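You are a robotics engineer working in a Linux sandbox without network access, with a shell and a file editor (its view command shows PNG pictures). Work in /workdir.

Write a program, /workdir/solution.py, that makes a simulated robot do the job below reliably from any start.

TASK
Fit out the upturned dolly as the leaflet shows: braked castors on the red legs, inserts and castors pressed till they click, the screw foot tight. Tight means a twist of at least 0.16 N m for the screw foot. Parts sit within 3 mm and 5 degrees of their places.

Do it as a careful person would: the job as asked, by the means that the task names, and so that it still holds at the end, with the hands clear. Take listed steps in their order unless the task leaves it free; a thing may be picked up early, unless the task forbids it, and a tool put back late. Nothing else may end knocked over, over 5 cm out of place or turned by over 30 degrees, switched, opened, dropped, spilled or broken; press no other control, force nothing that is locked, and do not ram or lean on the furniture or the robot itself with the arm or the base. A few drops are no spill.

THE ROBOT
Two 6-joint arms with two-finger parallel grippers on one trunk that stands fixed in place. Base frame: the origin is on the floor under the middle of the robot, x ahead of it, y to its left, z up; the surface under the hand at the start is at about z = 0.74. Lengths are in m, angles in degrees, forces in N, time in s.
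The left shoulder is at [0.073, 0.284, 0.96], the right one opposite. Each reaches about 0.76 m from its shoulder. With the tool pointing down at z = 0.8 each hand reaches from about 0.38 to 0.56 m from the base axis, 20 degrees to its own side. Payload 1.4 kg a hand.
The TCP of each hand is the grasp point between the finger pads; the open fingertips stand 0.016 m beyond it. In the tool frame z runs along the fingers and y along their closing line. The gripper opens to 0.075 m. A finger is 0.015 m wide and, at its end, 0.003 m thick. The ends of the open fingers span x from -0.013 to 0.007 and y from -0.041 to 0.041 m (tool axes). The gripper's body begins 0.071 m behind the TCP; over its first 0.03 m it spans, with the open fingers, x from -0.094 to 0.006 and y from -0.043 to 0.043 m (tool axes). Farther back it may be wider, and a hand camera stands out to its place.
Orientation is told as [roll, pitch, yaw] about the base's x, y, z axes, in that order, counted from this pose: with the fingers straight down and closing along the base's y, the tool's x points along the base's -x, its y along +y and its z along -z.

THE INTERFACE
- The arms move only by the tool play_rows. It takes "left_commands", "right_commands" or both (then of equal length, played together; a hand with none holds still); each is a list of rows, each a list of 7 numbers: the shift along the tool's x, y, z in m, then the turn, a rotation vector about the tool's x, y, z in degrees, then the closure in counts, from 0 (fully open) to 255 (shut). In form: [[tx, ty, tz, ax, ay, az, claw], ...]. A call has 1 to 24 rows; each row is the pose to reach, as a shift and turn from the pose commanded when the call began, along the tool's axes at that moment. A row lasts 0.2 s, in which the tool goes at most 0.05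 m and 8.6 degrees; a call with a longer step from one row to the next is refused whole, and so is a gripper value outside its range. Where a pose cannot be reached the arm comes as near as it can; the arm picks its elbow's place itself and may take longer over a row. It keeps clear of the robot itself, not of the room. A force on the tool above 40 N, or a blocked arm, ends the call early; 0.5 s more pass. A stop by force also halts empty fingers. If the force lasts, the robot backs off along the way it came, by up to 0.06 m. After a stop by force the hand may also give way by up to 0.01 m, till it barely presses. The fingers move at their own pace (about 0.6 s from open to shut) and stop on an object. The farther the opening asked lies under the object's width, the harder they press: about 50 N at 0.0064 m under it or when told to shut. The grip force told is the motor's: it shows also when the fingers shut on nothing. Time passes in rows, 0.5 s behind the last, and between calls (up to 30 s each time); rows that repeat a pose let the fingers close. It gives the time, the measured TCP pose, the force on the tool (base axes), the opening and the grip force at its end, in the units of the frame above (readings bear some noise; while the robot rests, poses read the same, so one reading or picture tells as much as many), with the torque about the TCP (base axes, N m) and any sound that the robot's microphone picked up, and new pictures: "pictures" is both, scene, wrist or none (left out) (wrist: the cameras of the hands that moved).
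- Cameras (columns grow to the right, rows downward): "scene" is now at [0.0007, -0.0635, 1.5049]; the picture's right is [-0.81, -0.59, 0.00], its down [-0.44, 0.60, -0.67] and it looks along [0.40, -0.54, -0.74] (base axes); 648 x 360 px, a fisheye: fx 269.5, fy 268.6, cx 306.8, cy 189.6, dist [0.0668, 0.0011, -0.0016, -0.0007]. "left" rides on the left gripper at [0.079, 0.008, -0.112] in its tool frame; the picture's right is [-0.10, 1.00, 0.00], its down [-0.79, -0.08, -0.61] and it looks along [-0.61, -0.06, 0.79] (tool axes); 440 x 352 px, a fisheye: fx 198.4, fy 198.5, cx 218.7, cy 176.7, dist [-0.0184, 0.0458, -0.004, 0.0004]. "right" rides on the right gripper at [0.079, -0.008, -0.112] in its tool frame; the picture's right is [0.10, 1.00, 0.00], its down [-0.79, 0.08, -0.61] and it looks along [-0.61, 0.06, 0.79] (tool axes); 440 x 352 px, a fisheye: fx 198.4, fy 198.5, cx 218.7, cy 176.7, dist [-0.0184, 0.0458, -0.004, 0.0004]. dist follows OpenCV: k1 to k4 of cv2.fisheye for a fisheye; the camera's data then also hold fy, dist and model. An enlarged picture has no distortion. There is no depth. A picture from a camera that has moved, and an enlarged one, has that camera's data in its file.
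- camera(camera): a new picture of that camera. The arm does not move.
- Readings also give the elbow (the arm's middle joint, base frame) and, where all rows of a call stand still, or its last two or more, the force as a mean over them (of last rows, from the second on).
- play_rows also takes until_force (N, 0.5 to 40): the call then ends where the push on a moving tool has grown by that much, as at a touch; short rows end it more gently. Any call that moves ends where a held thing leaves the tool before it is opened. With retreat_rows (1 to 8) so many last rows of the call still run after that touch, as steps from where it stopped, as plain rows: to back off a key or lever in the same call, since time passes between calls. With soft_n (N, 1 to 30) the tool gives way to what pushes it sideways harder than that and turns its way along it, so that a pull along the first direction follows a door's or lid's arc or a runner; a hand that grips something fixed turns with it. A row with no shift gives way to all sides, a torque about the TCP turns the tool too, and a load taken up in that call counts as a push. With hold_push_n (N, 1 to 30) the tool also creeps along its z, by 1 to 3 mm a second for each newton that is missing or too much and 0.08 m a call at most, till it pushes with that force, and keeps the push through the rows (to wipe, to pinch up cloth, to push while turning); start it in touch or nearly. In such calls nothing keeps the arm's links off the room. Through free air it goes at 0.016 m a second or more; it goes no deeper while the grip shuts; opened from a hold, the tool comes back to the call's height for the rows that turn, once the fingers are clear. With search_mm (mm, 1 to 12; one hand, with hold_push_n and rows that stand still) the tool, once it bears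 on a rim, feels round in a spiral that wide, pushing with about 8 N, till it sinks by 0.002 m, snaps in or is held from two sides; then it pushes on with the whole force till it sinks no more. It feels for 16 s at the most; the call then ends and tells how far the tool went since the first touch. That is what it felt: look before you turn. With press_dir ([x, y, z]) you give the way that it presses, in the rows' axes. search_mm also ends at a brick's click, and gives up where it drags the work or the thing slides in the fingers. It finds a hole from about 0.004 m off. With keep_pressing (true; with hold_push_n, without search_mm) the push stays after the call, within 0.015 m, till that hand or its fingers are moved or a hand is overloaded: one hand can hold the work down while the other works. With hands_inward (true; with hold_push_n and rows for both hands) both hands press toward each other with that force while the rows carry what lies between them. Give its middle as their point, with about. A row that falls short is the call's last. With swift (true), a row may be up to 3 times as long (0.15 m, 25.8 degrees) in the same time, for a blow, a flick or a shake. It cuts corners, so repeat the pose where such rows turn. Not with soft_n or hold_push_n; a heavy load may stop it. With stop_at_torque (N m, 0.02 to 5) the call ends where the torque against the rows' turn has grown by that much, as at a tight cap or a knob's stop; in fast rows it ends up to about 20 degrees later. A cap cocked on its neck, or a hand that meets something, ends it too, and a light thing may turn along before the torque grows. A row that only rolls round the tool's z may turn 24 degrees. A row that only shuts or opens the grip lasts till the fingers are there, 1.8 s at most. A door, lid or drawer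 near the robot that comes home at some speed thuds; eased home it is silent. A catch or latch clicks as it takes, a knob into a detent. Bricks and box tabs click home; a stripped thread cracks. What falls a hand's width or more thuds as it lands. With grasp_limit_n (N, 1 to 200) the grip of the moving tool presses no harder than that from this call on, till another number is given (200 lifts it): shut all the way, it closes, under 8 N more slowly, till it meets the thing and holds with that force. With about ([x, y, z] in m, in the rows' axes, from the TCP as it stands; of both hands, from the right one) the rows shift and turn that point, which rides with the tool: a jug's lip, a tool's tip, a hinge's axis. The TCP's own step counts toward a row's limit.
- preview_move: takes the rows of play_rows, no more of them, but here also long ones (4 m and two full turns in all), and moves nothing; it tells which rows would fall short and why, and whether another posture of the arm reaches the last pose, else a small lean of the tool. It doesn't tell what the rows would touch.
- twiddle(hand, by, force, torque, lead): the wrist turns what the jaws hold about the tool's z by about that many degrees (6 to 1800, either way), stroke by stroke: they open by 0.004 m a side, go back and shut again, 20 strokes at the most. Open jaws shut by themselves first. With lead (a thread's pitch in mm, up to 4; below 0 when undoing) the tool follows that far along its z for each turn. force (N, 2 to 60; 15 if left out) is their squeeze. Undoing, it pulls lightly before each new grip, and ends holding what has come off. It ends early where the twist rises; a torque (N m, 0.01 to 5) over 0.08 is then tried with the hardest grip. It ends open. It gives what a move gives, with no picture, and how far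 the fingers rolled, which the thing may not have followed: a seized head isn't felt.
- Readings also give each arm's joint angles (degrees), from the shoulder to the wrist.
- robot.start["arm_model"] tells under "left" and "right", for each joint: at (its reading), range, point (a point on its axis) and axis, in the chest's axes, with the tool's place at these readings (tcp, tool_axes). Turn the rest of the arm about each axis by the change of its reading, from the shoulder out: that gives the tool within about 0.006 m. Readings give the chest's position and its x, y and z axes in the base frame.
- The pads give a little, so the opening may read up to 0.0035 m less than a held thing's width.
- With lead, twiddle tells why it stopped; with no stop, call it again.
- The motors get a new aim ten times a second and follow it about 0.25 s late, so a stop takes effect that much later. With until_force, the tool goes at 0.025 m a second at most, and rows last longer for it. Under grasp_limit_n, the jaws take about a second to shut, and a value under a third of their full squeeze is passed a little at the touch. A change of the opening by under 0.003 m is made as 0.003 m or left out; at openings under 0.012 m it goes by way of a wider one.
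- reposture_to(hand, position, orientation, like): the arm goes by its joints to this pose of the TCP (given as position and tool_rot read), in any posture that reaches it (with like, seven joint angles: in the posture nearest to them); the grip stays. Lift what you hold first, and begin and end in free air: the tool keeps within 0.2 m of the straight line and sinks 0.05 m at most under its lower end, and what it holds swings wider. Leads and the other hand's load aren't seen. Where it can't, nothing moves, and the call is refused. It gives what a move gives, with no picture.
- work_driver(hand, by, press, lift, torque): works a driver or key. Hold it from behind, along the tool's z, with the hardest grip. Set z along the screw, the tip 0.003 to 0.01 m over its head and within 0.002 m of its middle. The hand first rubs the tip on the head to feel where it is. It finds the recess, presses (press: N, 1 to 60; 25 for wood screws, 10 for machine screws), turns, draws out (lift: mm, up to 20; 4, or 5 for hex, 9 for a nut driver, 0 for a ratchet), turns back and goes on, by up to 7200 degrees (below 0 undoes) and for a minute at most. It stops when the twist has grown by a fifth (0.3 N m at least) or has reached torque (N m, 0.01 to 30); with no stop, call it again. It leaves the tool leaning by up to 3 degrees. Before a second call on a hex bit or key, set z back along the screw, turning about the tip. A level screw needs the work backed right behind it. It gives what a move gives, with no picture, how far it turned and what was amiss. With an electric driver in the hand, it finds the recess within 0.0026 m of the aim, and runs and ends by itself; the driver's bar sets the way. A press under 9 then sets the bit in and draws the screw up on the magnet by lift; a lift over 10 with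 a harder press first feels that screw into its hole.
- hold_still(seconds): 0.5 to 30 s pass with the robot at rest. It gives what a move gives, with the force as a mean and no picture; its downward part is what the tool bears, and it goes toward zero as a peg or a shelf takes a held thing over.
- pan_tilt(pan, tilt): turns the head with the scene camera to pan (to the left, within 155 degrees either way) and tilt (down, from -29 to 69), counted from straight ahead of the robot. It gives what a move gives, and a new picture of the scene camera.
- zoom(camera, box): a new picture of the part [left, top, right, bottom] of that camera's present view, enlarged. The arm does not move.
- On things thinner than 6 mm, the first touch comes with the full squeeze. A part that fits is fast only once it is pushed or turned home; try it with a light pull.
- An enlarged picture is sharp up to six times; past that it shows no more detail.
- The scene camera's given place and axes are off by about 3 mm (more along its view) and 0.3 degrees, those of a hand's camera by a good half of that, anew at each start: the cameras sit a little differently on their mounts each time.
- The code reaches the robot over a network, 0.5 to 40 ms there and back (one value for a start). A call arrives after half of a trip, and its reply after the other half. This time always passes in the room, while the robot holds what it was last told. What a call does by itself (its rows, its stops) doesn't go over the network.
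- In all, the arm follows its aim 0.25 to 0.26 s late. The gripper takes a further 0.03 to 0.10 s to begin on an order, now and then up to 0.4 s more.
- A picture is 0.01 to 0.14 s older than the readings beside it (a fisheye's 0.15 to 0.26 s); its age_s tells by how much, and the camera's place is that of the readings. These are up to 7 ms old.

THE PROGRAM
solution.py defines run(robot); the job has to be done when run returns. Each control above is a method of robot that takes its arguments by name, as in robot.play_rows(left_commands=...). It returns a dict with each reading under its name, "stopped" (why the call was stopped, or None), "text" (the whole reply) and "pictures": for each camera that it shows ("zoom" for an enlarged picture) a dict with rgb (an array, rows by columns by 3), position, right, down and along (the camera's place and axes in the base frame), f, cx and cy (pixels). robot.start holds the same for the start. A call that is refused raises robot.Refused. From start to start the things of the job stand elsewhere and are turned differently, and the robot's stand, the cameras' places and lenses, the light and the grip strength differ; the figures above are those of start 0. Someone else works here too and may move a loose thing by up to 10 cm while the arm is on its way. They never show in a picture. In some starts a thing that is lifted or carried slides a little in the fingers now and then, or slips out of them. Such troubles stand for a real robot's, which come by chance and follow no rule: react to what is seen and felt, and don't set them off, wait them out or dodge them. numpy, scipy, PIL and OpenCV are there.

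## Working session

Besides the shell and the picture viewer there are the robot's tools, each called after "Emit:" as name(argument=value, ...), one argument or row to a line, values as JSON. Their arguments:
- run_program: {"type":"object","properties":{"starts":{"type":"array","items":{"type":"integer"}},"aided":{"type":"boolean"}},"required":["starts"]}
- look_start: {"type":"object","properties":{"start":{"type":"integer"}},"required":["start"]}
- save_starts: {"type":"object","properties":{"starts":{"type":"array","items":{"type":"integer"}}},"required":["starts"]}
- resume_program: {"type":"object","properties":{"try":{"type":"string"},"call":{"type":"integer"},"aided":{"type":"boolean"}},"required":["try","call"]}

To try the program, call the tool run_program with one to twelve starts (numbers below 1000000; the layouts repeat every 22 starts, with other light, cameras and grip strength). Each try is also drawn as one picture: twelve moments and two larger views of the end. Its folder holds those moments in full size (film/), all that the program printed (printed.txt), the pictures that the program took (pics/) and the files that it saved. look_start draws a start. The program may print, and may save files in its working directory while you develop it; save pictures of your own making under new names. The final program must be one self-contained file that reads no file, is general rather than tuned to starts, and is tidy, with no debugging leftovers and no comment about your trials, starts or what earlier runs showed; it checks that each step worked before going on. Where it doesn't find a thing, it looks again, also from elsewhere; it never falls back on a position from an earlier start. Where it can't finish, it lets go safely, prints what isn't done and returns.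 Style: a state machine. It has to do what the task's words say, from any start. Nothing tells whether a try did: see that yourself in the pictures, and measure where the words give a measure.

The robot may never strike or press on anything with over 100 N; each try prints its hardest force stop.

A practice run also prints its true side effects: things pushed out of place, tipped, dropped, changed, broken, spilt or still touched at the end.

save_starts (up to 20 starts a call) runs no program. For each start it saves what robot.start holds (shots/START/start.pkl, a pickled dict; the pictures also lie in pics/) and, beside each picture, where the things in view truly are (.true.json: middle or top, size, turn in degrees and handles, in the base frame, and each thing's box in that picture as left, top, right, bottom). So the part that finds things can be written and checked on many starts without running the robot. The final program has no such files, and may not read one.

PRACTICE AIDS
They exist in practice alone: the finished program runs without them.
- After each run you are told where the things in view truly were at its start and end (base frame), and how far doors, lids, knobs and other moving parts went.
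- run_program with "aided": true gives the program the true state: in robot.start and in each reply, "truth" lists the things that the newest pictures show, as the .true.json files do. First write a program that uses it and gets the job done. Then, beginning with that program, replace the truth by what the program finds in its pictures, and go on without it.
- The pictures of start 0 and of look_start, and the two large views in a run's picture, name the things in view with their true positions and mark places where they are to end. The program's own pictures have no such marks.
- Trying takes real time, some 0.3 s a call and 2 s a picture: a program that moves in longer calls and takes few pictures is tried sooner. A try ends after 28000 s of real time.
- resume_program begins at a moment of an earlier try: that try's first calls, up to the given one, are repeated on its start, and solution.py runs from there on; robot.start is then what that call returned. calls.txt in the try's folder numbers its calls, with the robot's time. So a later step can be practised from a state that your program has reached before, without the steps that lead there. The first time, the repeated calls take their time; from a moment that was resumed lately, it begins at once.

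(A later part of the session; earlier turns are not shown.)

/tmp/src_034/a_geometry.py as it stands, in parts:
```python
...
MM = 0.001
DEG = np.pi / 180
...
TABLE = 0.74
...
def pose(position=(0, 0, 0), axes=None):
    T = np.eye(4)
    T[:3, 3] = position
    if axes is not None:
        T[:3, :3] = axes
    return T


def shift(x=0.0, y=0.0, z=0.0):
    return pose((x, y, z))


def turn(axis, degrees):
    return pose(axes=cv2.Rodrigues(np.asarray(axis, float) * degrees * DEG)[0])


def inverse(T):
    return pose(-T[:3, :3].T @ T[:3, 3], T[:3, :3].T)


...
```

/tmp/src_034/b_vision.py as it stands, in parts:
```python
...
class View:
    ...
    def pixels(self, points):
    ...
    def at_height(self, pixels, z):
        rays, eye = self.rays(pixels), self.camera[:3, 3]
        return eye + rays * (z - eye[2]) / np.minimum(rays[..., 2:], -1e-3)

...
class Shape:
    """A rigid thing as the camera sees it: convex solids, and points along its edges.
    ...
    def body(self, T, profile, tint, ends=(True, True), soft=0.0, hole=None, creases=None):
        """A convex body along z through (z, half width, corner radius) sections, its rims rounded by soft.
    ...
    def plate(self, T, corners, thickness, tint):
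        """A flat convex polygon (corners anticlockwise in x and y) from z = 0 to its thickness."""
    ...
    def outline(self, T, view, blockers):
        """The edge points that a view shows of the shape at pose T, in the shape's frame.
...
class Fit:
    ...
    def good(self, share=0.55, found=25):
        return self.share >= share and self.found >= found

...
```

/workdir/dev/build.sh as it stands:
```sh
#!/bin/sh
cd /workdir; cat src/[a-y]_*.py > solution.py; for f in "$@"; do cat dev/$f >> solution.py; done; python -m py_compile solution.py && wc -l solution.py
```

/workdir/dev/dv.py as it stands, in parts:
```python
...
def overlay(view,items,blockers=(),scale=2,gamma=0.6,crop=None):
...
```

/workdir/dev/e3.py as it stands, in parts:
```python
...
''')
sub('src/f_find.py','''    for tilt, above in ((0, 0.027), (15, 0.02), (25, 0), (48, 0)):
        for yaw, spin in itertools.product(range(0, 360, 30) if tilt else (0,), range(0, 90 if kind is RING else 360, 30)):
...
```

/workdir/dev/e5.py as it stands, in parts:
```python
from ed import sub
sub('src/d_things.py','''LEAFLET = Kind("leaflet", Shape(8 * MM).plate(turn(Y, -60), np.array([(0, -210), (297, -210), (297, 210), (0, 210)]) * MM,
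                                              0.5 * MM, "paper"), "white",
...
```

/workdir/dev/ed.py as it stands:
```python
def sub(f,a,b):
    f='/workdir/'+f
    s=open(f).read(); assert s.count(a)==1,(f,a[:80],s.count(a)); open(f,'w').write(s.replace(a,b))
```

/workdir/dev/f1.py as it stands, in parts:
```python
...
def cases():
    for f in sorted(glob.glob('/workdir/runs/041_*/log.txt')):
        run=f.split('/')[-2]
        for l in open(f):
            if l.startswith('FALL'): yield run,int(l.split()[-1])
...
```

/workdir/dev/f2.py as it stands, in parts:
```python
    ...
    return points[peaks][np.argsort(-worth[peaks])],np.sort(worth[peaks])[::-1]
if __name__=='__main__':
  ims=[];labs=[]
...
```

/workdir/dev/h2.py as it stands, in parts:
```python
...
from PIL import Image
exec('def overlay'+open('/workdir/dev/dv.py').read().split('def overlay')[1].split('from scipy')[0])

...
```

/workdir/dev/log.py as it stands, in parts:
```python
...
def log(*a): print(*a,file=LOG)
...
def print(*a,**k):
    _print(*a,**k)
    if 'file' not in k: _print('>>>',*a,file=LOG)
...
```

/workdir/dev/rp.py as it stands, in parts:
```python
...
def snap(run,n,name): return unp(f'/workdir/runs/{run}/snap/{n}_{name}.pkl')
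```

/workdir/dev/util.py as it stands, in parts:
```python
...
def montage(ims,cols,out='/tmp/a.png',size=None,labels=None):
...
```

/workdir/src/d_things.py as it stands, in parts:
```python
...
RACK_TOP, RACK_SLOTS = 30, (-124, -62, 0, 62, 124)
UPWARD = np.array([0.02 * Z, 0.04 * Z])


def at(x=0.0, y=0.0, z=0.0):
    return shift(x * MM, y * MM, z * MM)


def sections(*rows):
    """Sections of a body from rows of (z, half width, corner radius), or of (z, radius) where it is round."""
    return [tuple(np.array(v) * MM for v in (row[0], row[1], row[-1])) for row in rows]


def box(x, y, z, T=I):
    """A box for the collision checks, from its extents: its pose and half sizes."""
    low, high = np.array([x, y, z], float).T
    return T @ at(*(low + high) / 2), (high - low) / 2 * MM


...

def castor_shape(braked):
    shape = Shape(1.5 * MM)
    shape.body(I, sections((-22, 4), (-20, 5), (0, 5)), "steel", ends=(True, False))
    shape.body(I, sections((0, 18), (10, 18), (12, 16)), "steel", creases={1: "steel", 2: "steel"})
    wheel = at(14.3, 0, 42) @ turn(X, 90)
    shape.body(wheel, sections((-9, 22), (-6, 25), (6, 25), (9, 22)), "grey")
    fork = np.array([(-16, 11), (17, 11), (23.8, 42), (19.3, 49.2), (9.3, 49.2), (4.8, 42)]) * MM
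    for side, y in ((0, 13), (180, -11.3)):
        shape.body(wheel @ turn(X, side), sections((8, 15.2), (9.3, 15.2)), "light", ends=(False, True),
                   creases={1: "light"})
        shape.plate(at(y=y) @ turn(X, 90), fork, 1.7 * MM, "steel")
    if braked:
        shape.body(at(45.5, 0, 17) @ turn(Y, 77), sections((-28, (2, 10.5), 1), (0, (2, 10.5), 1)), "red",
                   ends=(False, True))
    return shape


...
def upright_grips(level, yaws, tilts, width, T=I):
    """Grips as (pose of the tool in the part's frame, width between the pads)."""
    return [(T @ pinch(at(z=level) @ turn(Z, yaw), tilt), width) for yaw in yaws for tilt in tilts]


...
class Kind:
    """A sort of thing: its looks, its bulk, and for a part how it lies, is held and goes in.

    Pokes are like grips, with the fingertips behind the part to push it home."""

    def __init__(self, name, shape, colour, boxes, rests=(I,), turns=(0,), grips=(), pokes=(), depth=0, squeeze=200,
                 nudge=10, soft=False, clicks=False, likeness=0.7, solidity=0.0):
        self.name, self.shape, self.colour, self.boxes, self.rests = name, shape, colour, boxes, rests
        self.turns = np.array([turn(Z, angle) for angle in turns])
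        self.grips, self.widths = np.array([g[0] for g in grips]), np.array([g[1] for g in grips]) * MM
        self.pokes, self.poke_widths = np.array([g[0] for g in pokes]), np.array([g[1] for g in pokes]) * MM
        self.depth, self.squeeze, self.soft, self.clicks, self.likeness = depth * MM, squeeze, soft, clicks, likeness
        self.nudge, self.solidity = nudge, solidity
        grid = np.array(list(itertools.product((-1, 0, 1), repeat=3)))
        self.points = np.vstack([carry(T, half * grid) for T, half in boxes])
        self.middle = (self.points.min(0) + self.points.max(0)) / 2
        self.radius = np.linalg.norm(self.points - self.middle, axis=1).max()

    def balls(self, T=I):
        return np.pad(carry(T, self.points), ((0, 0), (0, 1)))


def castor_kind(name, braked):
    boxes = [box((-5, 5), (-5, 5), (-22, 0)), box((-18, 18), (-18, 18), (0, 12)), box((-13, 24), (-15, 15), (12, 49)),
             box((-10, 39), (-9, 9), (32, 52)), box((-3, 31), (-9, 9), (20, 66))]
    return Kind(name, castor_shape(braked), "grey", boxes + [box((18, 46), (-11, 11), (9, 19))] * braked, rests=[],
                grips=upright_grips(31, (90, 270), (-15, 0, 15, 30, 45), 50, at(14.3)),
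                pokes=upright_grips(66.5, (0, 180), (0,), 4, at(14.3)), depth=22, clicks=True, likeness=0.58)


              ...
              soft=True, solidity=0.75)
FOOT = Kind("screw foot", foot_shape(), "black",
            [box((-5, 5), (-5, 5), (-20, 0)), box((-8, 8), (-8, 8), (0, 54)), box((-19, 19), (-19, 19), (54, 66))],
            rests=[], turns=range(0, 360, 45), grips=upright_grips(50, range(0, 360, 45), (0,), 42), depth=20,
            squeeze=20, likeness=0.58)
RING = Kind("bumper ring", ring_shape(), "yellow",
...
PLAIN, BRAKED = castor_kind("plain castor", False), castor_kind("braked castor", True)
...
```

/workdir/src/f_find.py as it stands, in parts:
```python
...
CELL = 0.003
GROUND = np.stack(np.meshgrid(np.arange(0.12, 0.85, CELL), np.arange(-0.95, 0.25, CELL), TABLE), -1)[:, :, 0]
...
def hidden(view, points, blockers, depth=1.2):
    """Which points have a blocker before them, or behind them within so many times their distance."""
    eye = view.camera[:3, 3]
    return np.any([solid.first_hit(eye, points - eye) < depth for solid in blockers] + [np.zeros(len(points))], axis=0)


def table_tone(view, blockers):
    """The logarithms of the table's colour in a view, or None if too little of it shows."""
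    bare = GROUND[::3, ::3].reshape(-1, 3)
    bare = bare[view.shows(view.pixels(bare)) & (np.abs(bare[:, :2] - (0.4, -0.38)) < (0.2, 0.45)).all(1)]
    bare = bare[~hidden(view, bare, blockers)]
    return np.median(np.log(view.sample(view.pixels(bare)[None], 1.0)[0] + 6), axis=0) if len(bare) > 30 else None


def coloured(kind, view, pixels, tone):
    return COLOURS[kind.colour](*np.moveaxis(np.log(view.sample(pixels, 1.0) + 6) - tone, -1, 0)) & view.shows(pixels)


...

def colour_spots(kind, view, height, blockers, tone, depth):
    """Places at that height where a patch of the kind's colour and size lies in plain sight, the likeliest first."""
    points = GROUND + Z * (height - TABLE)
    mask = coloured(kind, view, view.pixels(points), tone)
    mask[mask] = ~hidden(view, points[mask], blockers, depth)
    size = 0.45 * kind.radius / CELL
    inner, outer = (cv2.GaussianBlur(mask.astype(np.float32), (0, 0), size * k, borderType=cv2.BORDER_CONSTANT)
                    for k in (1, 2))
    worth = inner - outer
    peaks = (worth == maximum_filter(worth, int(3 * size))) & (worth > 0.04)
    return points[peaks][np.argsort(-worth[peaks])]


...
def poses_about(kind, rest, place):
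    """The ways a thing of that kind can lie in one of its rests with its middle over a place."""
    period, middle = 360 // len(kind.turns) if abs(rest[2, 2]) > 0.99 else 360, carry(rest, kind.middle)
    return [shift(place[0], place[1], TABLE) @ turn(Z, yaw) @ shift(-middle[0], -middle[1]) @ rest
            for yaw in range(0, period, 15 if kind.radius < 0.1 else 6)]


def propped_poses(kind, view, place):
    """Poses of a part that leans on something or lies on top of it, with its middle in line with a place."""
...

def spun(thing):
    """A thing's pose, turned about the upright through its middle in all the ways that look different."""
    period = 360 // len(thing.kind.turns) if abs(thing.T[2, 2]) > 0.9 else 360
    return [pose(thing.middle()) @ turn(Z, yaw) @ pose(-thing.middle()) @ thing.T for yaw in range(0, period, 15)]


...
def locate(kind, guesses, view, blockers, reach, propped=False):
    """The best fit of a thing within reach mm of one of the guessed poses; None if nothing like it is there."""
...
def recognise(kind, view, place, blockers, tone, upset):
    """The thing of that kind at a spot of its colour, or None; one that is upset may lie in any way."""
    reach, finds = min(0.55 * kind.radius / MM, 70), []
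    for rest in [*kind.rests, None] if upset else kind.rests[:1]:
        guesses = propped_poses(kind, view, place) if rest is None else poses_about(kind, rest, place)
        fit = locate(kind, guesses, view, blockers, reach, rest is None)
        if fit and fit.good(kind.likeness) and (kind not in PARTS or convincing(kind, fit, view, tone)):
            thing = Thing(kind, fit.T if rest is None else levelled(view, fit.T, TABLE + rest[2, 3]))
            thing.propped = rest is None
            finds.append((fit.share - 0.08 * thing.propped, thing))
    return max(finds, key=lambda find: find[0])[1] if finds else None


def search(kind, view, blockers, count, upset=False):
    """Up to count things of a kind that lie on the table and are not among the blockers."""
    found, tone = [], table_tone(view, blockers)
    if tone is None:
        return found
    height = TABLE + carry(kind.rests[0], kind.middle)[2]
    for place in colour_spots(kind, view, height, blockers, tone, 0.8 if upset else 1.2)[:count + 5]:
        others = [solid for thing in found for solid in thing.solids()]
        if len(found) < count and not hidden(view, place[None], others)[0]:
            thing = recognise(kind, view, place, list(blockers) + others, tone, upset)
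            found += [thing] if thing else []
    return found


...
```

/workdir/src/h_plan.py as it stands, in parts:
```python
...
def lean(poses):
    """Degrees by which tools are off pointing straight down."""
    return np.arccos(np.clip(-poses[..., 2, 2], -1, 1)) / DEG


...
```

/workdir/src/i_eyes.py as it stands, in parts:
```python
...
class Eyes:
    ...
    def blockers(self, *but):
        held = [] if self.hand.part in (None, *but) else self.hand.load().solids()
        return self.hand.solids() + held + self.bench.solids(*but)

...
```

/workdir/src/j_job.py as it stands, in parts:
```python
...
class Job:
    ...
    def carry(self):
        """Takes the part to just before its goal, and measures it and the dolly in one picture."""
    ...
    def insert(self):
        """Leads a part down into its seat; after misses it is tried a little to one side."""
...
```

```bash
cd /workdir; mkdir -p dev/old/src_040 && cp src/* dev/old/src_040/ && cat dev/ed.py && cat > /tmp/e1.py <<'EOF'
import sys; sys.path.insert(0,'/workdir/dev')
from ed import sub
D='src/d_things.py'
sub(D,'''def castor_shape(braked):
    shape = Shape(1.5 * MM)
    shape.body(I, sections((-22, 4), (-20, 5), (0, 5)), "steel", ends=(True, False))
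    shape.body(I, sections((0, 18), (10, 18), (12, 16)), "steel", creases={1: "steel", 2: "steel"})
    wheel = at(14.3, 0, 42) @ turn(X, 90)
    shape.body(wheel, sections((-9, 22), (-6, 25), (6, 25), (9, 22)), "grey")
    fork = np.array([(-16, 11), (17, 11), (23.8, 42), (19.3, 49.2), (9.3, 49.2), (4.8, 42)]) * MM
    for side, y in ((0, 13), (180, -11.3)):
        shape.body(wheel @ turn(X, side), sections((8, 15.2), (9.3, 15.2)), "light", ends=(False, True),
                   creases={1: "light"})
        shape.plate(at(y=y) @ turn(X, 90), fork, 1.7 * MM, "steel")
''','''def wheel_shape(T):
    shape = Shape(1.5 * MM).body(T, sections((-9, 22), (-6, 25), (6, 25), (9, 22)), "grey")
    for side in (0, 180):
        shape.body(T @ turn(X, side), sections((8, 15.2), (9.3, 15.2)), "light", ends=(False, True),
                   creases={1: "light"})
    return shape


def castor_shape(braked):
    shape = wheel_shape(AXLE)
    shape.body(I, sections((-22, 4), (-20, 5), (0, 5)), "steel", ends=(True, False))
    shape.body(I, sections((0, 18), (10, 18), (12, 16)), "steel", creases={1: "steel", 2: "steel"})
    fork = np.array([(-16, 11), (17, 11), (23.8, 42), (19.3, 49.2), (9.3, 49.2), (4.8, 42)]) * MM
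    for y in (13, -11.3):
        shape.plate(at(y=y) @ turn(X, 90), fork, 1.7 * MM, "steel")
''')
sub(D,'''UPWARD = np.array([0.02 * Z, 0.04 * Z])
''','''UPWARD = np.array([0.02 * Z, 0.04 * Z])
AXLE = shift(0.0143, 0, 0.042) @ turn(X, 90)    # a castor's wheel
''')
sub(D,'''    Pokes are like grips, with the fingertips behind the part to push it home."""
''','''    Pokes are like grips, with the fingertips behind the part to push it home. A part that stands in the rack has a
    head: the kind and pose of its wheel or knob, by which it is found if it has fallen."""
''')
sub(D,'''nudge=10, soft=False, clicks=False, likeness=0.7, solidity=0.0):''','''nudge=10, soft=False, clicks=False, likeness=0.7, solidity=0.0, head=None):''')
sub(D,'''        self.nudge, self.solidity = nudge, solidity
''','''        self.nudge, self.solidity, self.head = nudge, solidity, head
''')
sub(D,'''    return Kind(name, castor_shape(braked), "grey", boxes + [box((18, 46), (-11, 11), (9, 19))] * braked, rests=[],
                grips=upright_grips(31, (90, 270), (-15, 0, 15, 30, 45), 50, at(14.3)),
                pokes=upright_grips(66.5, (0, 180), (0,), 4, at(14.3)), depth=22, clicks=True, likeness=0.58)
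''','''    grips = upright_grips(31, (90, 270), (-15, 0, 15, 30, 45), 50, at(14.3))
    for side in (I, turn(Y, 180)):
        grips += upright_grips(-9, (90,), (-30, -15, 0, 15, 30, 45), 50, AXLE @ side)
        grips += upright_grips(-9, (270,), (15, 30, 40, 47), 50, AXLE @ side)
    return Kind(name, castor_shape(braked), "grey", boxes + [box((18, 46), (-11, 11), (9, 19))] * braked,
                rests=[at(z=18.5) @ turn(Y, 6.3) @ turn(X, roll) for roll in (94.6, -94.6)], grips=grips,
                pokes=upright_grips(66.5, (0, 180), (0,), 4, at(14.3)), depth=22, clicks=True, likeness=0.58,
                head=(WHEEL, AXLE))
''')
sub(D,'''FOOT = Kind("screw foot"''','''KNOB = Kind("knob", Shape(1.5 * MM).body(I, sections((-6, 20), (6, 20)), "black"), "black",
            [box((-19, 19), (-19, 19), (-6, 6))])
WHEEL = Kind("wheel", wheel_shape(I), "grey", [box((-22, 22), (-22, 22), (-9, 9))])
FOOT = Kind("screw foot"''')
sub(D,'''            rests=[], turns=range(0, 360, 45), grips=upright_grips(50, range(0, 360, 45), (0,), 42), depth=20,
            squeeze=20, likeness=0.58)''','''            rests=[at(z=8.6) @ turn(Y, 78.2), at(z=66) @ turn(Y, 180)], turns=range(0, 360, 45),
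            grips=upright_grips(50, range(0, 360, 45), (0,), 42)
            + [grip for side in range(0, 360, 45) for yaw, tilts in ((180, (35, 45)), (0, (-30, -15, 0, 15, 30)))
               for grip in upright_grips(-8, (yaw,), tilts, 42, at(z=60) @ turn(Z, side) @ turn(Y, -78.2))],
            depth=20, squeeze=20, likeness=0.58, head=(KNOB, at(z=60)))''')
EOF
python /tmp/e1.py; dev/build.sh; cat > /tmp/t.py <<'EOF'
import sys; sys.path.insert(0,'/workdir/dev')
from rp import *
for k in (PLAIN,FOOT):
  for g in k.grips[(10 if k is PLAIN else 8):][:20 if k is PLAIN else 7]:
    print(k.name[:5],'z',g[:3,2].round(2),'cam',g[:3,0].round(2),'close',g[:3,1].round(2),'pad',(carry(g,Z*.012)*1e3).round(0),[int(lean(r@g)) for r in k.rests])
EOF
python /tmp/t.py
```

```text
def sub(f,a,b):
    f='/workdir/'+f
    s=open(f).read(); assert s.count(a)==1,(f,a[:80],s.count(a)); open(f,'w').write(s.replace(a,b))
2307 solution.py
plain z [-0.    0.87 -0.5 ] cam [-0.   -0.5  -0.87] close [-1.  0.  0.] pad [14.  2. 42.] [153, 35]
plain z [-0.    0.97 -0.26] cam [-0.   -0.26 -0.97] close [-1.  0.  0.] pad [14.  3. 42.] [167, 20]
plain z [ 0.  1. -0.] cam [-0. -0. -1.] close [-1.  0.  0.] pad [14.  5. 42.] [172, 7]
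plain z [0.   0.97 0.26] cam [-0.    0.26 -0.97] close [-1.  0.  0.] pad [14.  3. 42.] [159, 12]
plain z [0.   0.87 0.5 ] cam [-0.    0.5  -0.87] close [-1.  0.  0.] pad [14.  2. 42.] [144, 26]
plain z [0.   0.71 0.71] cam [-0.    0.71 -0.71] close [-1.  0.  0.] pad [14.  1. 42.] [130, 40]
plain z [-0.    0.97 -0.26] cam [0.   0.26 0.97] close [ 1. -0. -0.] pad [14.  3. 42.] [167, 20]
plain z [-0.    0.87 -0.5 ] cam [0.   0.5  0.87] close [ 1. -0. -0.] pad [14.  2. 42.] [153, 35]
plain z [-0.    0.77 -0.64] cam [0.   0.64 0.77] close [ 1. -0. -0.] pad [14.  1. 42.] [144, 44]
plain z [-0.    0.68 -0.73] cam [0.   0.73 0.68] close [ 1. -0. -0.] pad [14.  1. 42.] [137, 51]
plain z [-0.   -0.87 -0.5 ] cam [ 0.    0.5  -0.87] close [ 1. -0.  0.] pad [14. -2. 42.] [35, 153]
plain z [-0.   -0.97 -0.26] cam [ 0.    0.26 -0.97] close [ 1. -0.  0.] pad [14. -3. 42.] [20, 167]
plain z [-0. -1.  0.] cam [ 0. -0. -1.] close [ 1. -0.  0.] pad [14. -5. 42.] [7, 172]
plain z [-0.   -0.97  0.26] cam [ 0.   -0.26 -0.97] close [ 1. -0.  0.] pad [14. -3. 42.] [12, 159]
plain z [-0.   -0.87  0.5 ] cam [-0.   -0.5  -0.87] close [ 1. -0.  0.] pad [14. -2. 42.] [26, 144]
plain z [-0.   -0.71  0.71] cam [-0.   -0.71 -0.71] close [ 1. -0.  0.] pad [14. -1. 42.] [40, 130]
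plain z [-0.   -0.97 -0.26] cam [-0.   -0.26  0.97] close [-1.  0. -0.] pad [14. -3. 42.] [20, 167]
plain z [-0.   -0.87 -0.5 ] cam [-0.   -0.5   0.87] close [-1.  0. -0.] pad [14. -2. 42.] [35, 153]
plain z [ 0.   -0.77 -0.64] cam [-0.   -0.64  0.77] close [-1.  0. -0.] pad [14. -1. 42.] [44, 144]
plain z [ 0.   -0.68 -0.73] cam [-0.   -0.73  0.68] close [-1.  0. -0.] pad [14. -1. 42.] [51, 137]
screw z [ 0.68  0.   -0.73] cam [ 0.73 -0.    0.68] close [-0. -1. -0.] pad [ 1.  0. 60.] [35, 136]
screw z [ 0.55  0.   -0.84] cam [ 0.84 -0.    0.55] close [-0. -1. -0.] pad [ 0.  0. 60.] [45, 146]
screw z [ 0.75  0.   -0.67] cam [-0.67  0.   -0.75] close [0. 1. 0.] pad [ 1.  0. 60.] [30, 131]
screw z [ 0.89  0.   -0.45] cam [-0.45  0.   -0.89] close [0. 1. 0.] pad [ 2.  0. 60.] [15, 116]
screw z [ 0.98  0.   -0.2 ] cam [-0.2   0.   -0.98] close [0. 1. 0.] pad [ 4.  0. 59.] [0, 101]
screw z [1.   0.   0.06] cam [ 0.06  0.   -1.  ] close [0. 1. 0.] pad [ 2.  0. 60.] [15, 86]
screw z [0.95 0.   0.31] cam [ 0.31  0.   -0.95] close [0. 1. 0.] pad [ 1.  0. 60.] [30, 71]
```

```bash
cd /workdir; cat > /tmp/e2.py <<'EOF'
import sys; sys.path.insert(0,'/workdir/dev')
from ed import sub
D='src/d_things.py'; F='src/f_find.py'
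sub(D,'(270,), (15, 30, 40, 47), 50','(270,), (15, 30, 36, 42), 50')
sub(D,'''            + [grip for side in range(0, 360, 45) for yaw, tilts in ((180, (35, 45)), (0, (-30, -15, 0, 15, 30)))
               for grip in upright_grips(-8, (yaw,), tilts, 42, at(z=60) @ turn(Z, side) @ turn(Y, -78.2))],
''','''            + [grip for side in range(0, 360, 45) for grip in
               upright_grips(-8, (0, 180), range(-30, 46, 15), 42, at(z=60) @ turn(Z, side) @ turn(Y, -78.2))],
''')
sub(F,'''def spun(thing):''','''def tumbled_poses(kind, view, place, blockers):
    """Poses of a part that go with its head, if that shows in line with a place, however it lies."""
    head, T = kind.head
    guesses = [pose(view.at_height(view.pixels(place), TABLE + height)) @ turn(Z, yaw) @ turn(Y, tilt)
               for height in (0.015, 0.04, 0.07) for tilt in range(0, 91, 18)
               for yaw in np.arange(0, 360 if tilt < 90 else 180, 18 / max(np.sin(tilt * DEG), 0.05))]
    fit = locate(head, guesses, view, blockers, 16, True)
    if fit is None or not fit.good(0.5):
        return []
    return [fit.T @ turn(X, side) @ turn(Z, spin) @ inverse(T) for side in (0, 180)
            for spin in range(0, 360 // len(kind.turns), 12)]


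def spun(thing):''')
EOF
python /tmp/e2.py; dev/build.sh; cat > dev/f3.py <<'EOF'
from rp import *
def cases():
    for f in sorted(glob.glob('/workdir/runs/041_*/log.txt')):
        run=f.split('/')[-2]
        for l in open(f):
            if l.startswith('FALL'): yield run,int(l.split()[-1])
def blobs(kind,view,height,blockers,tone,depth,mode,size=None):
    points = GROUND + Z * (height - TABLE)
    mask = coloured(kind, view, view.pixels(points), tone)
    mask[mask] = ~hidden(view, points[mask], blockers, depth)
    size = 0.45 * (size or kind.radius) / CELL
    inner, outer = (cv2.GaussianBlur(mask.astype(np.float32), (0, 0), size * k, borderType=cv2.BORDER_CONSTANT) for k in (1, 2))
    worth = inner - outer
    if mode:
        r=int(3*size)
        ring=[np.roll(inner,(int(r*np.sin(a)),int(r*np.cos(a))),(0,1)) for a in np.arange(8)*np.pi/4]
        worth=inner-np.max([ring[k]+ring[k+4] for k in range(4)],0)/2 if mode==1 else inner-np.max(ring,0)
    peaks = (worth == maximum_filter(worth, int(3 * size))) & (worth > 0.04)
    return points[peaks][np.argsort(-worth[peaks])]
if __name__=='__main__':
  ims=[];labs=[]
  for run,n in list(cases())[int(sys.argv[1]):int(sys.argv[2])]:
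    J,(kind,v)=snap(run,n,'fall'); bl=J.eyes.blockers(); tone=table_tone(v,bl); t=time.time()
    if tone is None: print(run,n,'no tone'); continue
    im=overlay(v,[],bl,scale=1,gamma=.7)
    for mode,col,dx in((0,(255,0,0),-14),(1,(0,160,0),0),(2,(0,0,255),14)):
        for k,p in enumerate(blobs(kind,v,TABLE+.02,bl,tone,.8,mode,.035 if kind is not FOOT else .028)[:5]):
            cv2.putText(im,str(k+1),tuple(np.int32(v.pixels(p)+(dx-6,8))),0,.8,col,2)
    ims.append(im); labs.append('%s:%d %s'%(run[9:],n,kind.name[:5]))
  montage(ims,4,size=480,labels=labs,out=sys.argv[3])
  print(len(list(cases())))
EOF
cd dev; python f3.py 0 16 /tmp/a.png
```

```text
2320 solution.py
48
```

View /tmp/a.png

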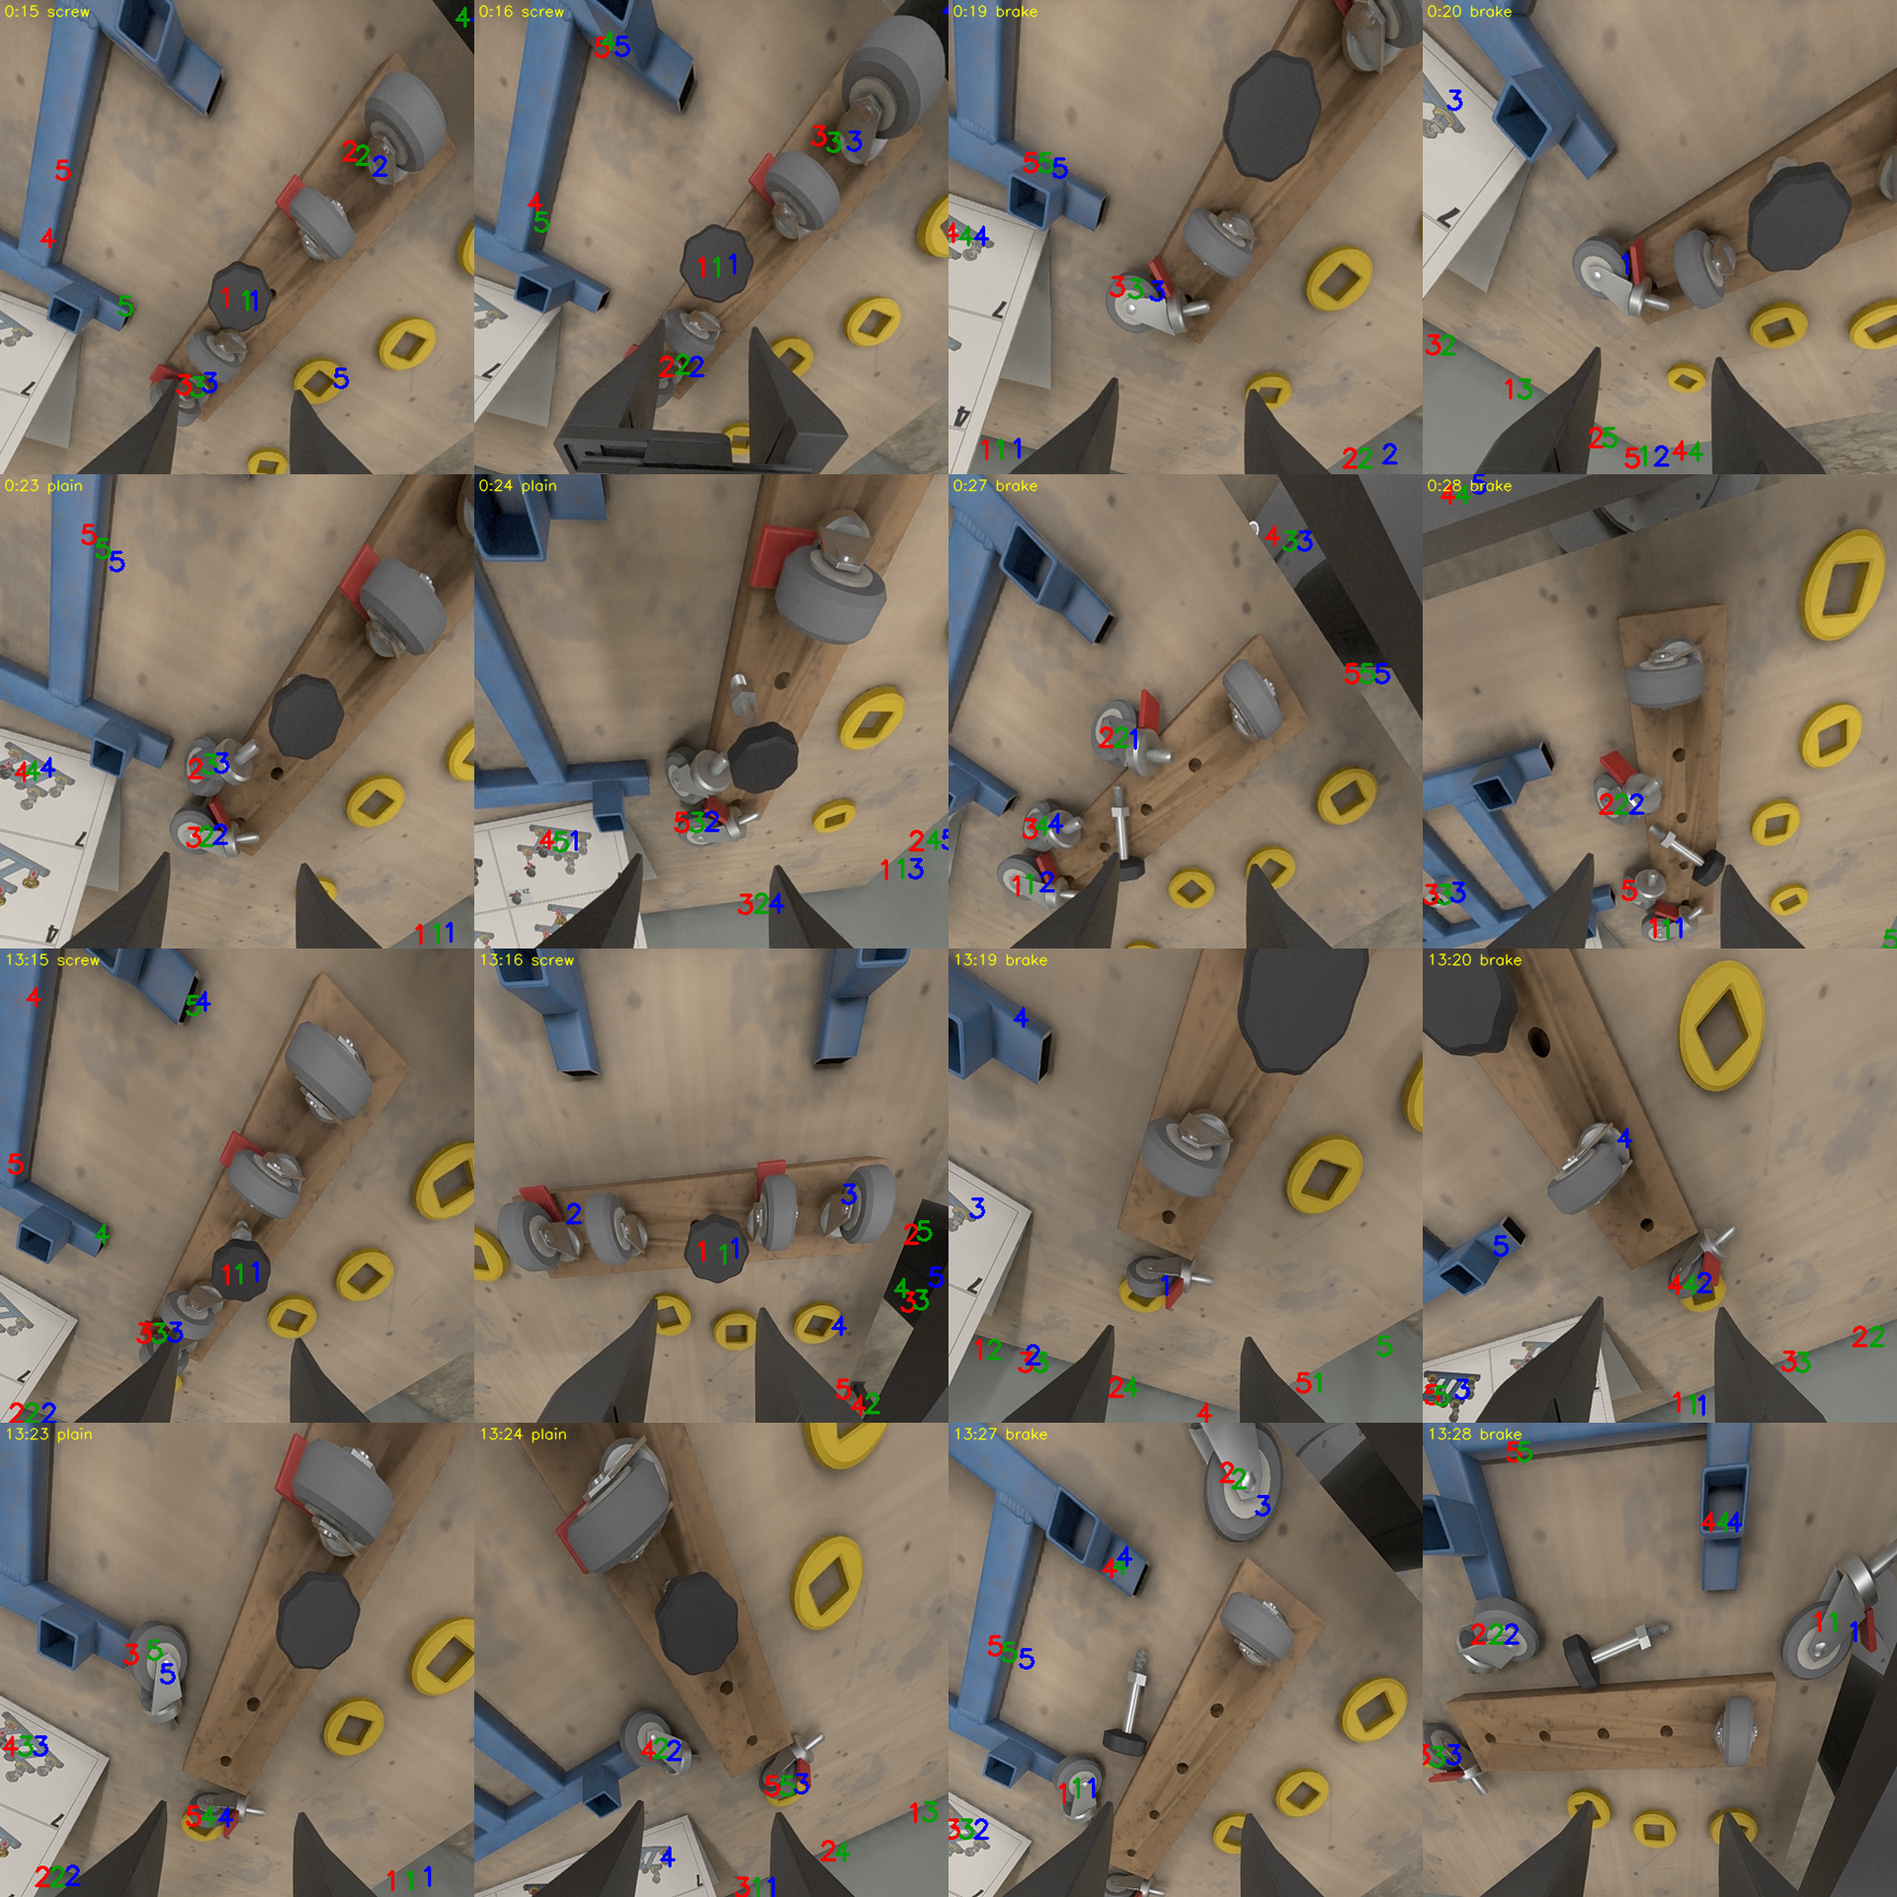

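```bash
cd /workdir; cat > /tmp/e3.py <<'EOF'
import sys; sys.path.insert(0,'/workdir/dev')
from ed import sub
D='src/d_things.py'; F='src/f_find.py'
sub(D,'''        self.radius = np.linalg.norm(self.points - self.middle, axis=1).max()
''','''        self.radius = np.linalg.norm(self.points - self.middle, axis=1).max()
        self.spot = head[1][:3, 3] if head else self.middle    # where its colour shows
''')
sub(F,'''def colour_spots(kind, view, height, blockers, tone, depth):
    """Places at that height where a patch of the kind's colour and size lies in plain sight, the likeliest first."""
    points = GROUND + Z * (height - TABLE)
    mask = coloured(kind, view, view.pixels(points), tone)
    mask[mask] = ~hidden(view, points[mask], blockers, depth)
    size = 0.45 * kind.radius / CELL
''','''def colour_spots(kind, view, blockers, tone, upset):
    """Places where a patch of the kind's colour and size lies, the likeliest first; if upset, also on other things."""
    points = GROUND + Z * carry(kind.rests[0], kind.spot)[2]
    mask = coloured(kind, view, view.pixels(points), tone)
    mask[mask] = ~hidden(view, points[mask], blockers, 0.8 if upset else 1.2)
    size = 0.45 * (kind.head[0] if kind.head else kind).radius / CELL
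''')
sub(F,'''    return points[peaks][np.argsort(-worth[peaks])]
''','''    if upset:
        steps = np.int32([3 * size * turn(Z, angle)[:2, 0] for angle in range(0, 360, 45)])
        worth = inner - np.max([np.roll(inner, step, (0, 1)) for step in steps], axis=0)
    return points[peaks][np.argsort(-worth[peaks])]
''')
sub(F,'''with its middle over a place."""
    period, middle = 360 // len(kind.turns) if abs(rest[2, 2]) > 0.99 else 360, carry(rest, kind.middle)
    return [shift(place[0], place[1], TABLE) @ turn(Z, yaw) @ shift(-middle[0], -middle[1]) @ rest
''','''with its spot of colour over a place."""
    period, spot = 360 // len(kind.turns) if abs(rest[2, 2]) > 0.99 else 360, carry(rest, kind.spot)
    return [shift(place[0], place[1], TABLE) @ turn(Z, yaw) @ shift(-spot[0], -spot[1]) @ rest
''')
sub(F,'''        guesses = propped_poses(kind, view, place) if rest is None else poses_about(kind, rest, place)
        fit = locate(kind, guesses, view, blockers, reach, rest is None)
''','''        if rest is not None:
            fit = locate(kind, poses_about(kind, rest, place), view, blockers, reach)
        elif kind.head:
            fit = locate(kind, tumbled_poses(kind, view, place, blockers), view, blockers, 4, True)
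        else:
            fit = locate(kind, propped_poses(kind, view, place), view, blockers, reach, True)
''')
sub(F,'''    height = TABLE + carry(kind.rests[0], kind.middle)[2]
    for place in colour_spots(kind, view, height, blockers, tone, 0.8 if upset else 1.2)[:count + 5]:
''','''    for place in colour_spots(kind, view, blockers, tone, upset)[:count + 5]:
''')
EOF
python /tmp/e3.py; dev/build.sh; cat > dev/f4.py <<'EOF'
from f3 import *
ims=[];labs=[]
for run,n in list(cases())[int(sys.argv[1]):int(sys.argv[2])]:
    J,(kind,v)=snap(run,n,'fall'); bl=J.eyes.blockers(); tone=table_tone(v,bl); t=time.time()
    if tone is None or (kind is FOOT)!=(sys.argv[4]=='f'): continue
    spots=colour_spots(kind,v,bl,tone,True)[:6]; items=[]; out=[]
    for k,p in enumerate(spots):
        for j,rest in enumerate([*kind.rests,None]):
            f=locate(kind,poses_about(kind,rest,p),v,bl,.55*kind.radius/MM) if rest is not None else locate(kind,tumbled_poses(kind,v,p,bl),v,bl,4,True)
            if f is None: continue
            _,px,nm,_=kind.shape.outline(f.T,v,[]); whole=f.found/len(px); fill=coloured(kind,v,(px-3*nm)[None],tone).mean()
            if whole>.5 and f.found>75:
                out.append('%d%s:%d/%.2f/%.2f f%.2f'%(k,'abP'[j],f.found,f.share,whole,fill)); items.append((kind.shape,f.T))
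    print(run[9:],n,kind.name[:5],' | '.join(out),'%.0fs'%(time.time()-t),flush=True)
    im=overlay(v,items,bl,scale=1,gamma=.7)
    for k,p in enumerate(spots): cv2.putText(im,str(k),tuple(np.int32(v.pixels(p)+(-6,8))),0,.7,(0,0,255),2)
    ims.append(im); labs.append('%s:%d'%(run[9:],n))
montage(ims,6,size=330,labels=labs,out=sys.argv[3])
EOF
cd dev; (python f4.py 0 24 /tmp/a.png c > /tmp/o1.txt &  python f4.py 24 48 /tmp/b.png c > /tmp/o2.txt; wait); cat /tmp/o1.txt /tmp/o2.txt
```

```text
2327 solution.py
Still running in the background as job /tmp/bash_jobs.1000/b3c16b0aff26 (pid 9969).
```

```bash
cat /tmp/o1.txt /tmp/o2.txt | cut -c1-230
```

```text
0 19 brake 1b:276/0.75/0.72 f0.32 | 1P:272/0.73/0.71 f0.32 41s
0 20 brake 0b:262/0.72/0.69 f0.29 | 0P:270/0.74/0.72 f0.28 27s
0 23 plain 2P:148/0.48/0.54 f0.53 | 3P:154/0.53/0.53 f0.25 37s
0 24 plain 1b:187/0.62/0.55 f0.05 | 1P:232/0.71/0.64 f0.03 26s
0 27 brake 0P:259/0.72/0.72 f0.49 | 1b:209/0.74/0.55 f0.50 | 1P:238/0.77/0.63 f0.45 37s
0 28 brake  36s
13 19 brake 0P:236/0.69/0.64 f0.11 | 1P:135/0.57/0.57 f0.06 51s
13 20 brake  51s
13 23 plain 1P:139/0.57/0.58 f0.18 | 3P:241/0.70/0.70 f0.51 36s
13 24 plain 1P:145/0.53/0.53 f0.56 49s
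13 27 brake 1P:140/0.60/0.60 f0.12 | 2a:187/0.87/0.87 f0.55 | 2P:200/0.90/0.89 f0.53 49s
13 28 brake 0a:278/0.72/0.72 f0.48 | 1P:199/0.56/0.56 f0.58 | 2P:193/0.70/0.56 f0.05 | 4P:99/0.58/0.57 f0.33 45s
2 19 brake  44s
2 20 brake  36s
2 23 plain 0P:219/0.68/0.67 f0.09 | 3P:121/0.61/0.57 f0.13 | 4a:163/0.53/0.51 f0.38 | 4P:257/0.77/0.77 f0.45 46s
2 24 plain 0b:189/0.55/0.52 f0.27 | 0P:265/0.75/0.75 f0.34 | 4P:143/0.57/0.57 f0.08 56s
2 27 brake 1P:270/0.67/0.67 f0.60 49s
2 28 brake 1P:258/0.65/0.65 f0.61 39s
3 18 plain  44s
3 19 plain  44s
3 22 brake 0P:292/0.71/0.71 f0.49 | 1b:100/0.50/0.50 f0.54 | 1P:107/0.54/0.54 f0.53 28s
3 23 brake 0P:241/0.61/0.61 f0.45 | 2P:278/0.68/0.68 f0.30 18s
3 26 plain 1a:245/0.75/0.75 f0.36 | 1P:266/0.83/0.83 f0.46 24s
3 27 plain 0a:257/0.74/0.73 f0.26 | 0P:264/0.76/0.76 f0.27 47s
5 18 brake 0P:223/0.65/0.59 f0.45 57s
5 19 brake  35s
5 22 plain 1P:91/0.55/0.56 f0.07 | 2b:267/0.81/0.76 f0.40 | 2P:278/0.82/0.79 f0.36 41s
5 23 plain 0b:172/0.54/0.52 f0.51 | 0P:244/0.72/0.70 f0.50 | 1P:175/0.60/0.59 f0.41 | 2P:155/0.54/0.54 f0.23 | 3P:79/0.51/0.51 f0.06 34s
5 26 brake 2P:203/0.63/0.53 f0.24 | 3a:279/0.78/0.75 f0.24 | 3P:281/0.78/0.75 f0.24 | 5P:135/0.54/0.56 f0.03 41s
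5 27 brake 1b:233/0.67/0.61 f0.26 | 1P:250/0.67/0.64 f0.23 | 2a:261/0.75/0.72 f0.26 | 2P:262/0.74/0.72 f0.24 | 3P:90/0.61/0.63 f0.50 46s
8 19 brake 0P:235/0.61/0.60 f0.36 39s
8 20 brake  29s
8 23 plain 0P:181/0.65/0.65 f0.37 | 2b:205/0.60/0.56 f0.37 | 2P:232/0.71/0.69 f0.40 44s
8 24 plain 0b:178/0.51/0.51 f0.38 | 1P:205/0.76/0.72 f0.19 35s
8 27 brake 1P:273/0.66/0.66 f0.51 | 2P:132/0.69/0.63 f0.47 | 3b:212/0.60/0.55 f0.31 | 3P:293/0.83/0.76 f0.35 55s
8 28 brake 2P:251/0.64/0.64 f0.52 30s
```

```bash
cd /workdir/dev; cat > /tmp/t.py <<'EOF'
import sys; sys.path.insert(0,'/workdir/dev')
from f3 import *
ims=[];labs=[]
for s,n in ((0,28),(13,20),(2,19),(2,20),(3,18),(3,19),(5,19),(8,20)):
    run='041_start%d'%s
    J,(kind,v)=snap(run,n,'fall'); bl=J.eyes.blockers(); tone=table_tone(v,bl)
    im=overlay(v,[],bl,scale=1,gamma=.7)
    for k,p in enumerate(colour_spots(kind,v,bl,tone,True)[:8]): cv2.putText(im,str(k),tuple(np.int32(v.pixels(p)+(-6,8))),0,.7,(0,0,255),2)
    ims.append(im); labs.append('%s:%d'%(run[9:],n))
montage(ims,4,size=420,labels=labs,out='/tmp/a.png')
EOF
python /tmp/t.py
```

```text
(no output)
```

View /tmp/a.png

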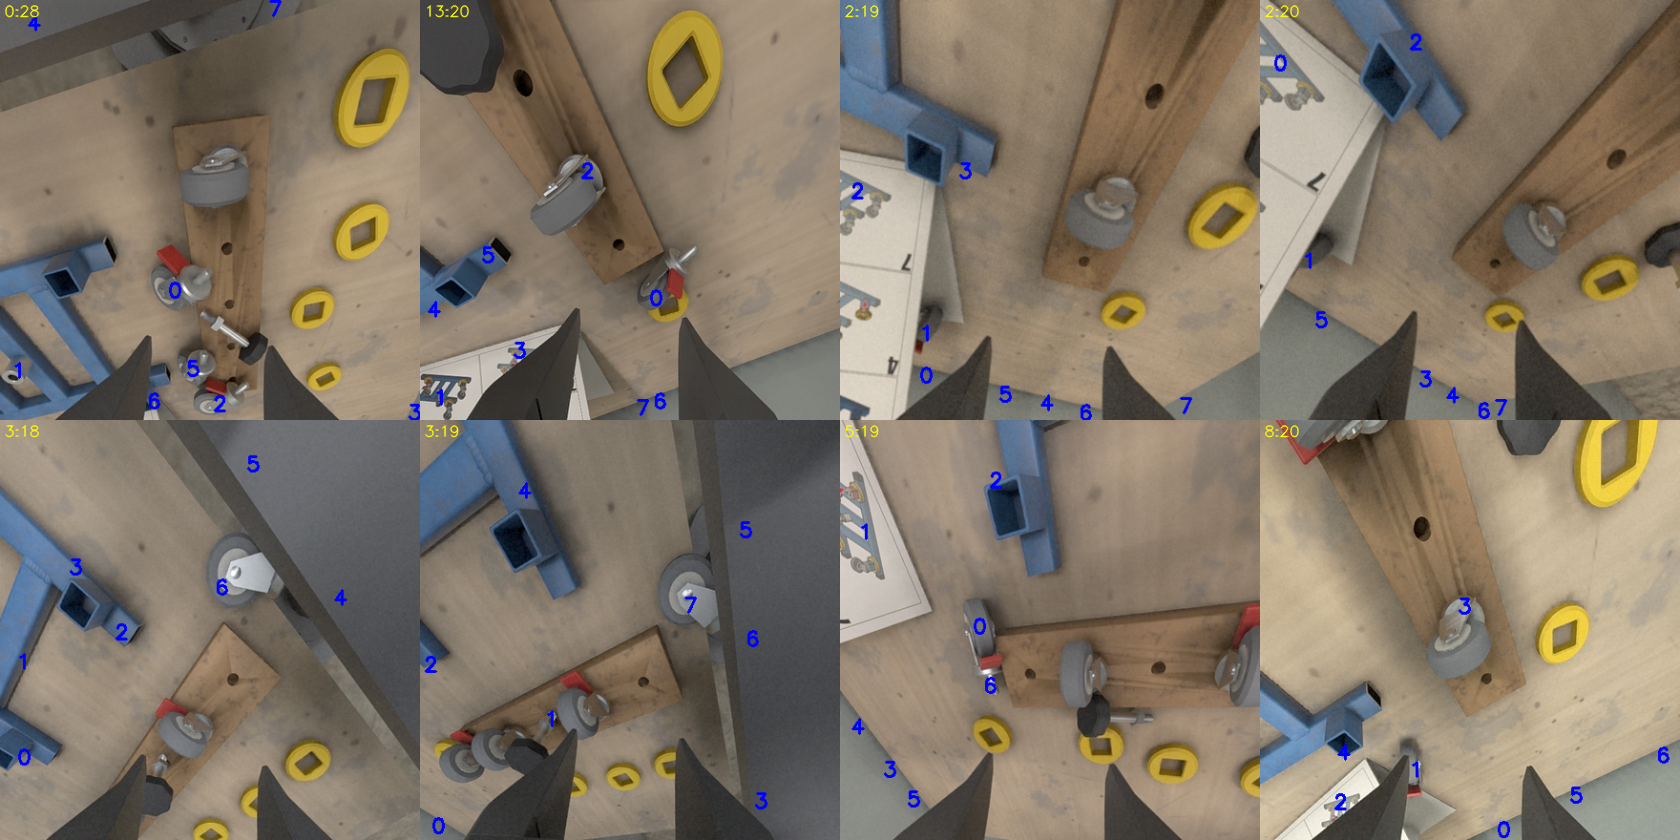

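```bash
cd /workdir; grep -n "LOOK.*castor" runs/040_start23/log.txt | head -2; awk '/LOOK.*plain castor/{c++} c==1' runs/040_start23/log.txt | head -48 | cut -c1-150; grep -n -B8 -A12 ">>> grasp" runs/040_start24/log.txt | cut -c1-170 | tail -24
```

```text
434:LOOK t=1263 call=611 plain castor[ 0.3  -0.13] -> blue corner 1 cost 0 lean 0
457:LOOK t=1306 call=635 plain castor[ 0.48 -0.13] -> blue corner 2 cost 60 lean 15
LOOK t=1263 call=611 plain castor[ 0.3  -0.13] -> blue corner 1 cost 0 lean 0
   reloc #106 plain castor [ 0.3  -0.13] 222/0.82 x3 [ 2.  -1.8  1.3  0.1]
GRASP t=1270 call=614 
   trim #107 231/0.85 x1 True [-0.93 -0.78  0.07]
   settle [ 0.47 -0.47 -0.11]
CARRY t=1279 call=619 
   load #108 154/0.68 x2  [0.58 0.46 0.29] [-0.34  0.1   0.06] w 48.8
   dolly #108 99/0.80 x1 [-0.21 -0.2   0.03] local [-0.17  0.31  0.05]
INSERT t=1284 call=621 
   settle [-0.52 -0.08  0.26]
      F 0.0 gap 18.9 side 0.6 up 0.3 [-2.6  0.  -1.2]
      F 0.0 gap 12.0 side -0.1 up 0.1 [-1.1 -0.7 -1.6]
      F 0.0 gap 4.3 side -0.2 up -0.2 [-0.2 -1.6  0.8]
      F 0.0 gap -0.6 side 0.1 up -0.5 [-0.4 -1.1 -1. ]
PRESS t=1298 call=629 
      F 17.0 gap -1.6 side 0.7 up -1.7 [ 1.   0.9 14.8]
   ! 631 play_rows ['heard: snap']
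      F 22.0 gap -2.7 side 1.4 up -2.1 [ 2.6  1.4 18.7]
RELEASE t=1300 call=631 twist -0.07
CHECK t=1306 call=634 
   dolly #109 105/0.96 x1 [ 0.03 -0.1  -0.01] local [-0.04  0.17 -0.01]
   seated #109 plain castor 181/0.67 x1 [ 0.22 -0.02 -1.28  0.03 -0.33  0.03] fast
CHOOSE t=1306 call=635 
484-   seated #113 braked castor 212/0.69 x1 [-0.09 -0.08 -0.97 -0.47 -0.41  0.76] fast
485-CHOOSE t=1369 call=676 
486-LOOK t=1369 call=676 braked castor[ 0.5  -0.14] -> red corner 2 cost 59 lean 14
487-   reloc #114 braked castor [ 0.5  -0.14] 223/0.74 x3 [ 1.2 -0.4 -1.4  0.9]
488-GRASP t=1376 call=679 
489-   trim #115 223/0.73 x1 True [-0.25 -0.15  0.22]
490-   settle [ 0.02 -0.73  0.19]
491-   ! 688 play_rows ['stopped in row 8 (right hand): the held thing left the tool; the commanded pose is now the measured one']
492:>>> grasp: the arm was stopped (stopped in row 8 (right hand): the held thing left the tool; the commanded pose is now the measured one)
493-RECOVER t=1393 call=689 
494-SEARCH t=1397 call=692 
495-   parts #116 missing [0, 0, 1, 0, 0, 0]
496-SEARCH t=1400 call=694 
497-   parts #117 missing [0, 0, 1, 0, 0, 0]
498-SEARCH t=1408 call=696 
499-   parts #118 missing [0, 0, 1, 0, 0, 0]
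500-SEARCH t=1418 call=698 
501-   parts #119 missing [0, 0, 1, 0, 0, 0]
502-SEARCH t=1426 call=700 
503-   parts #120 missing [0, 0, 1, 0, 0, 0]
504-SEARCH t=1432 call=702 
```

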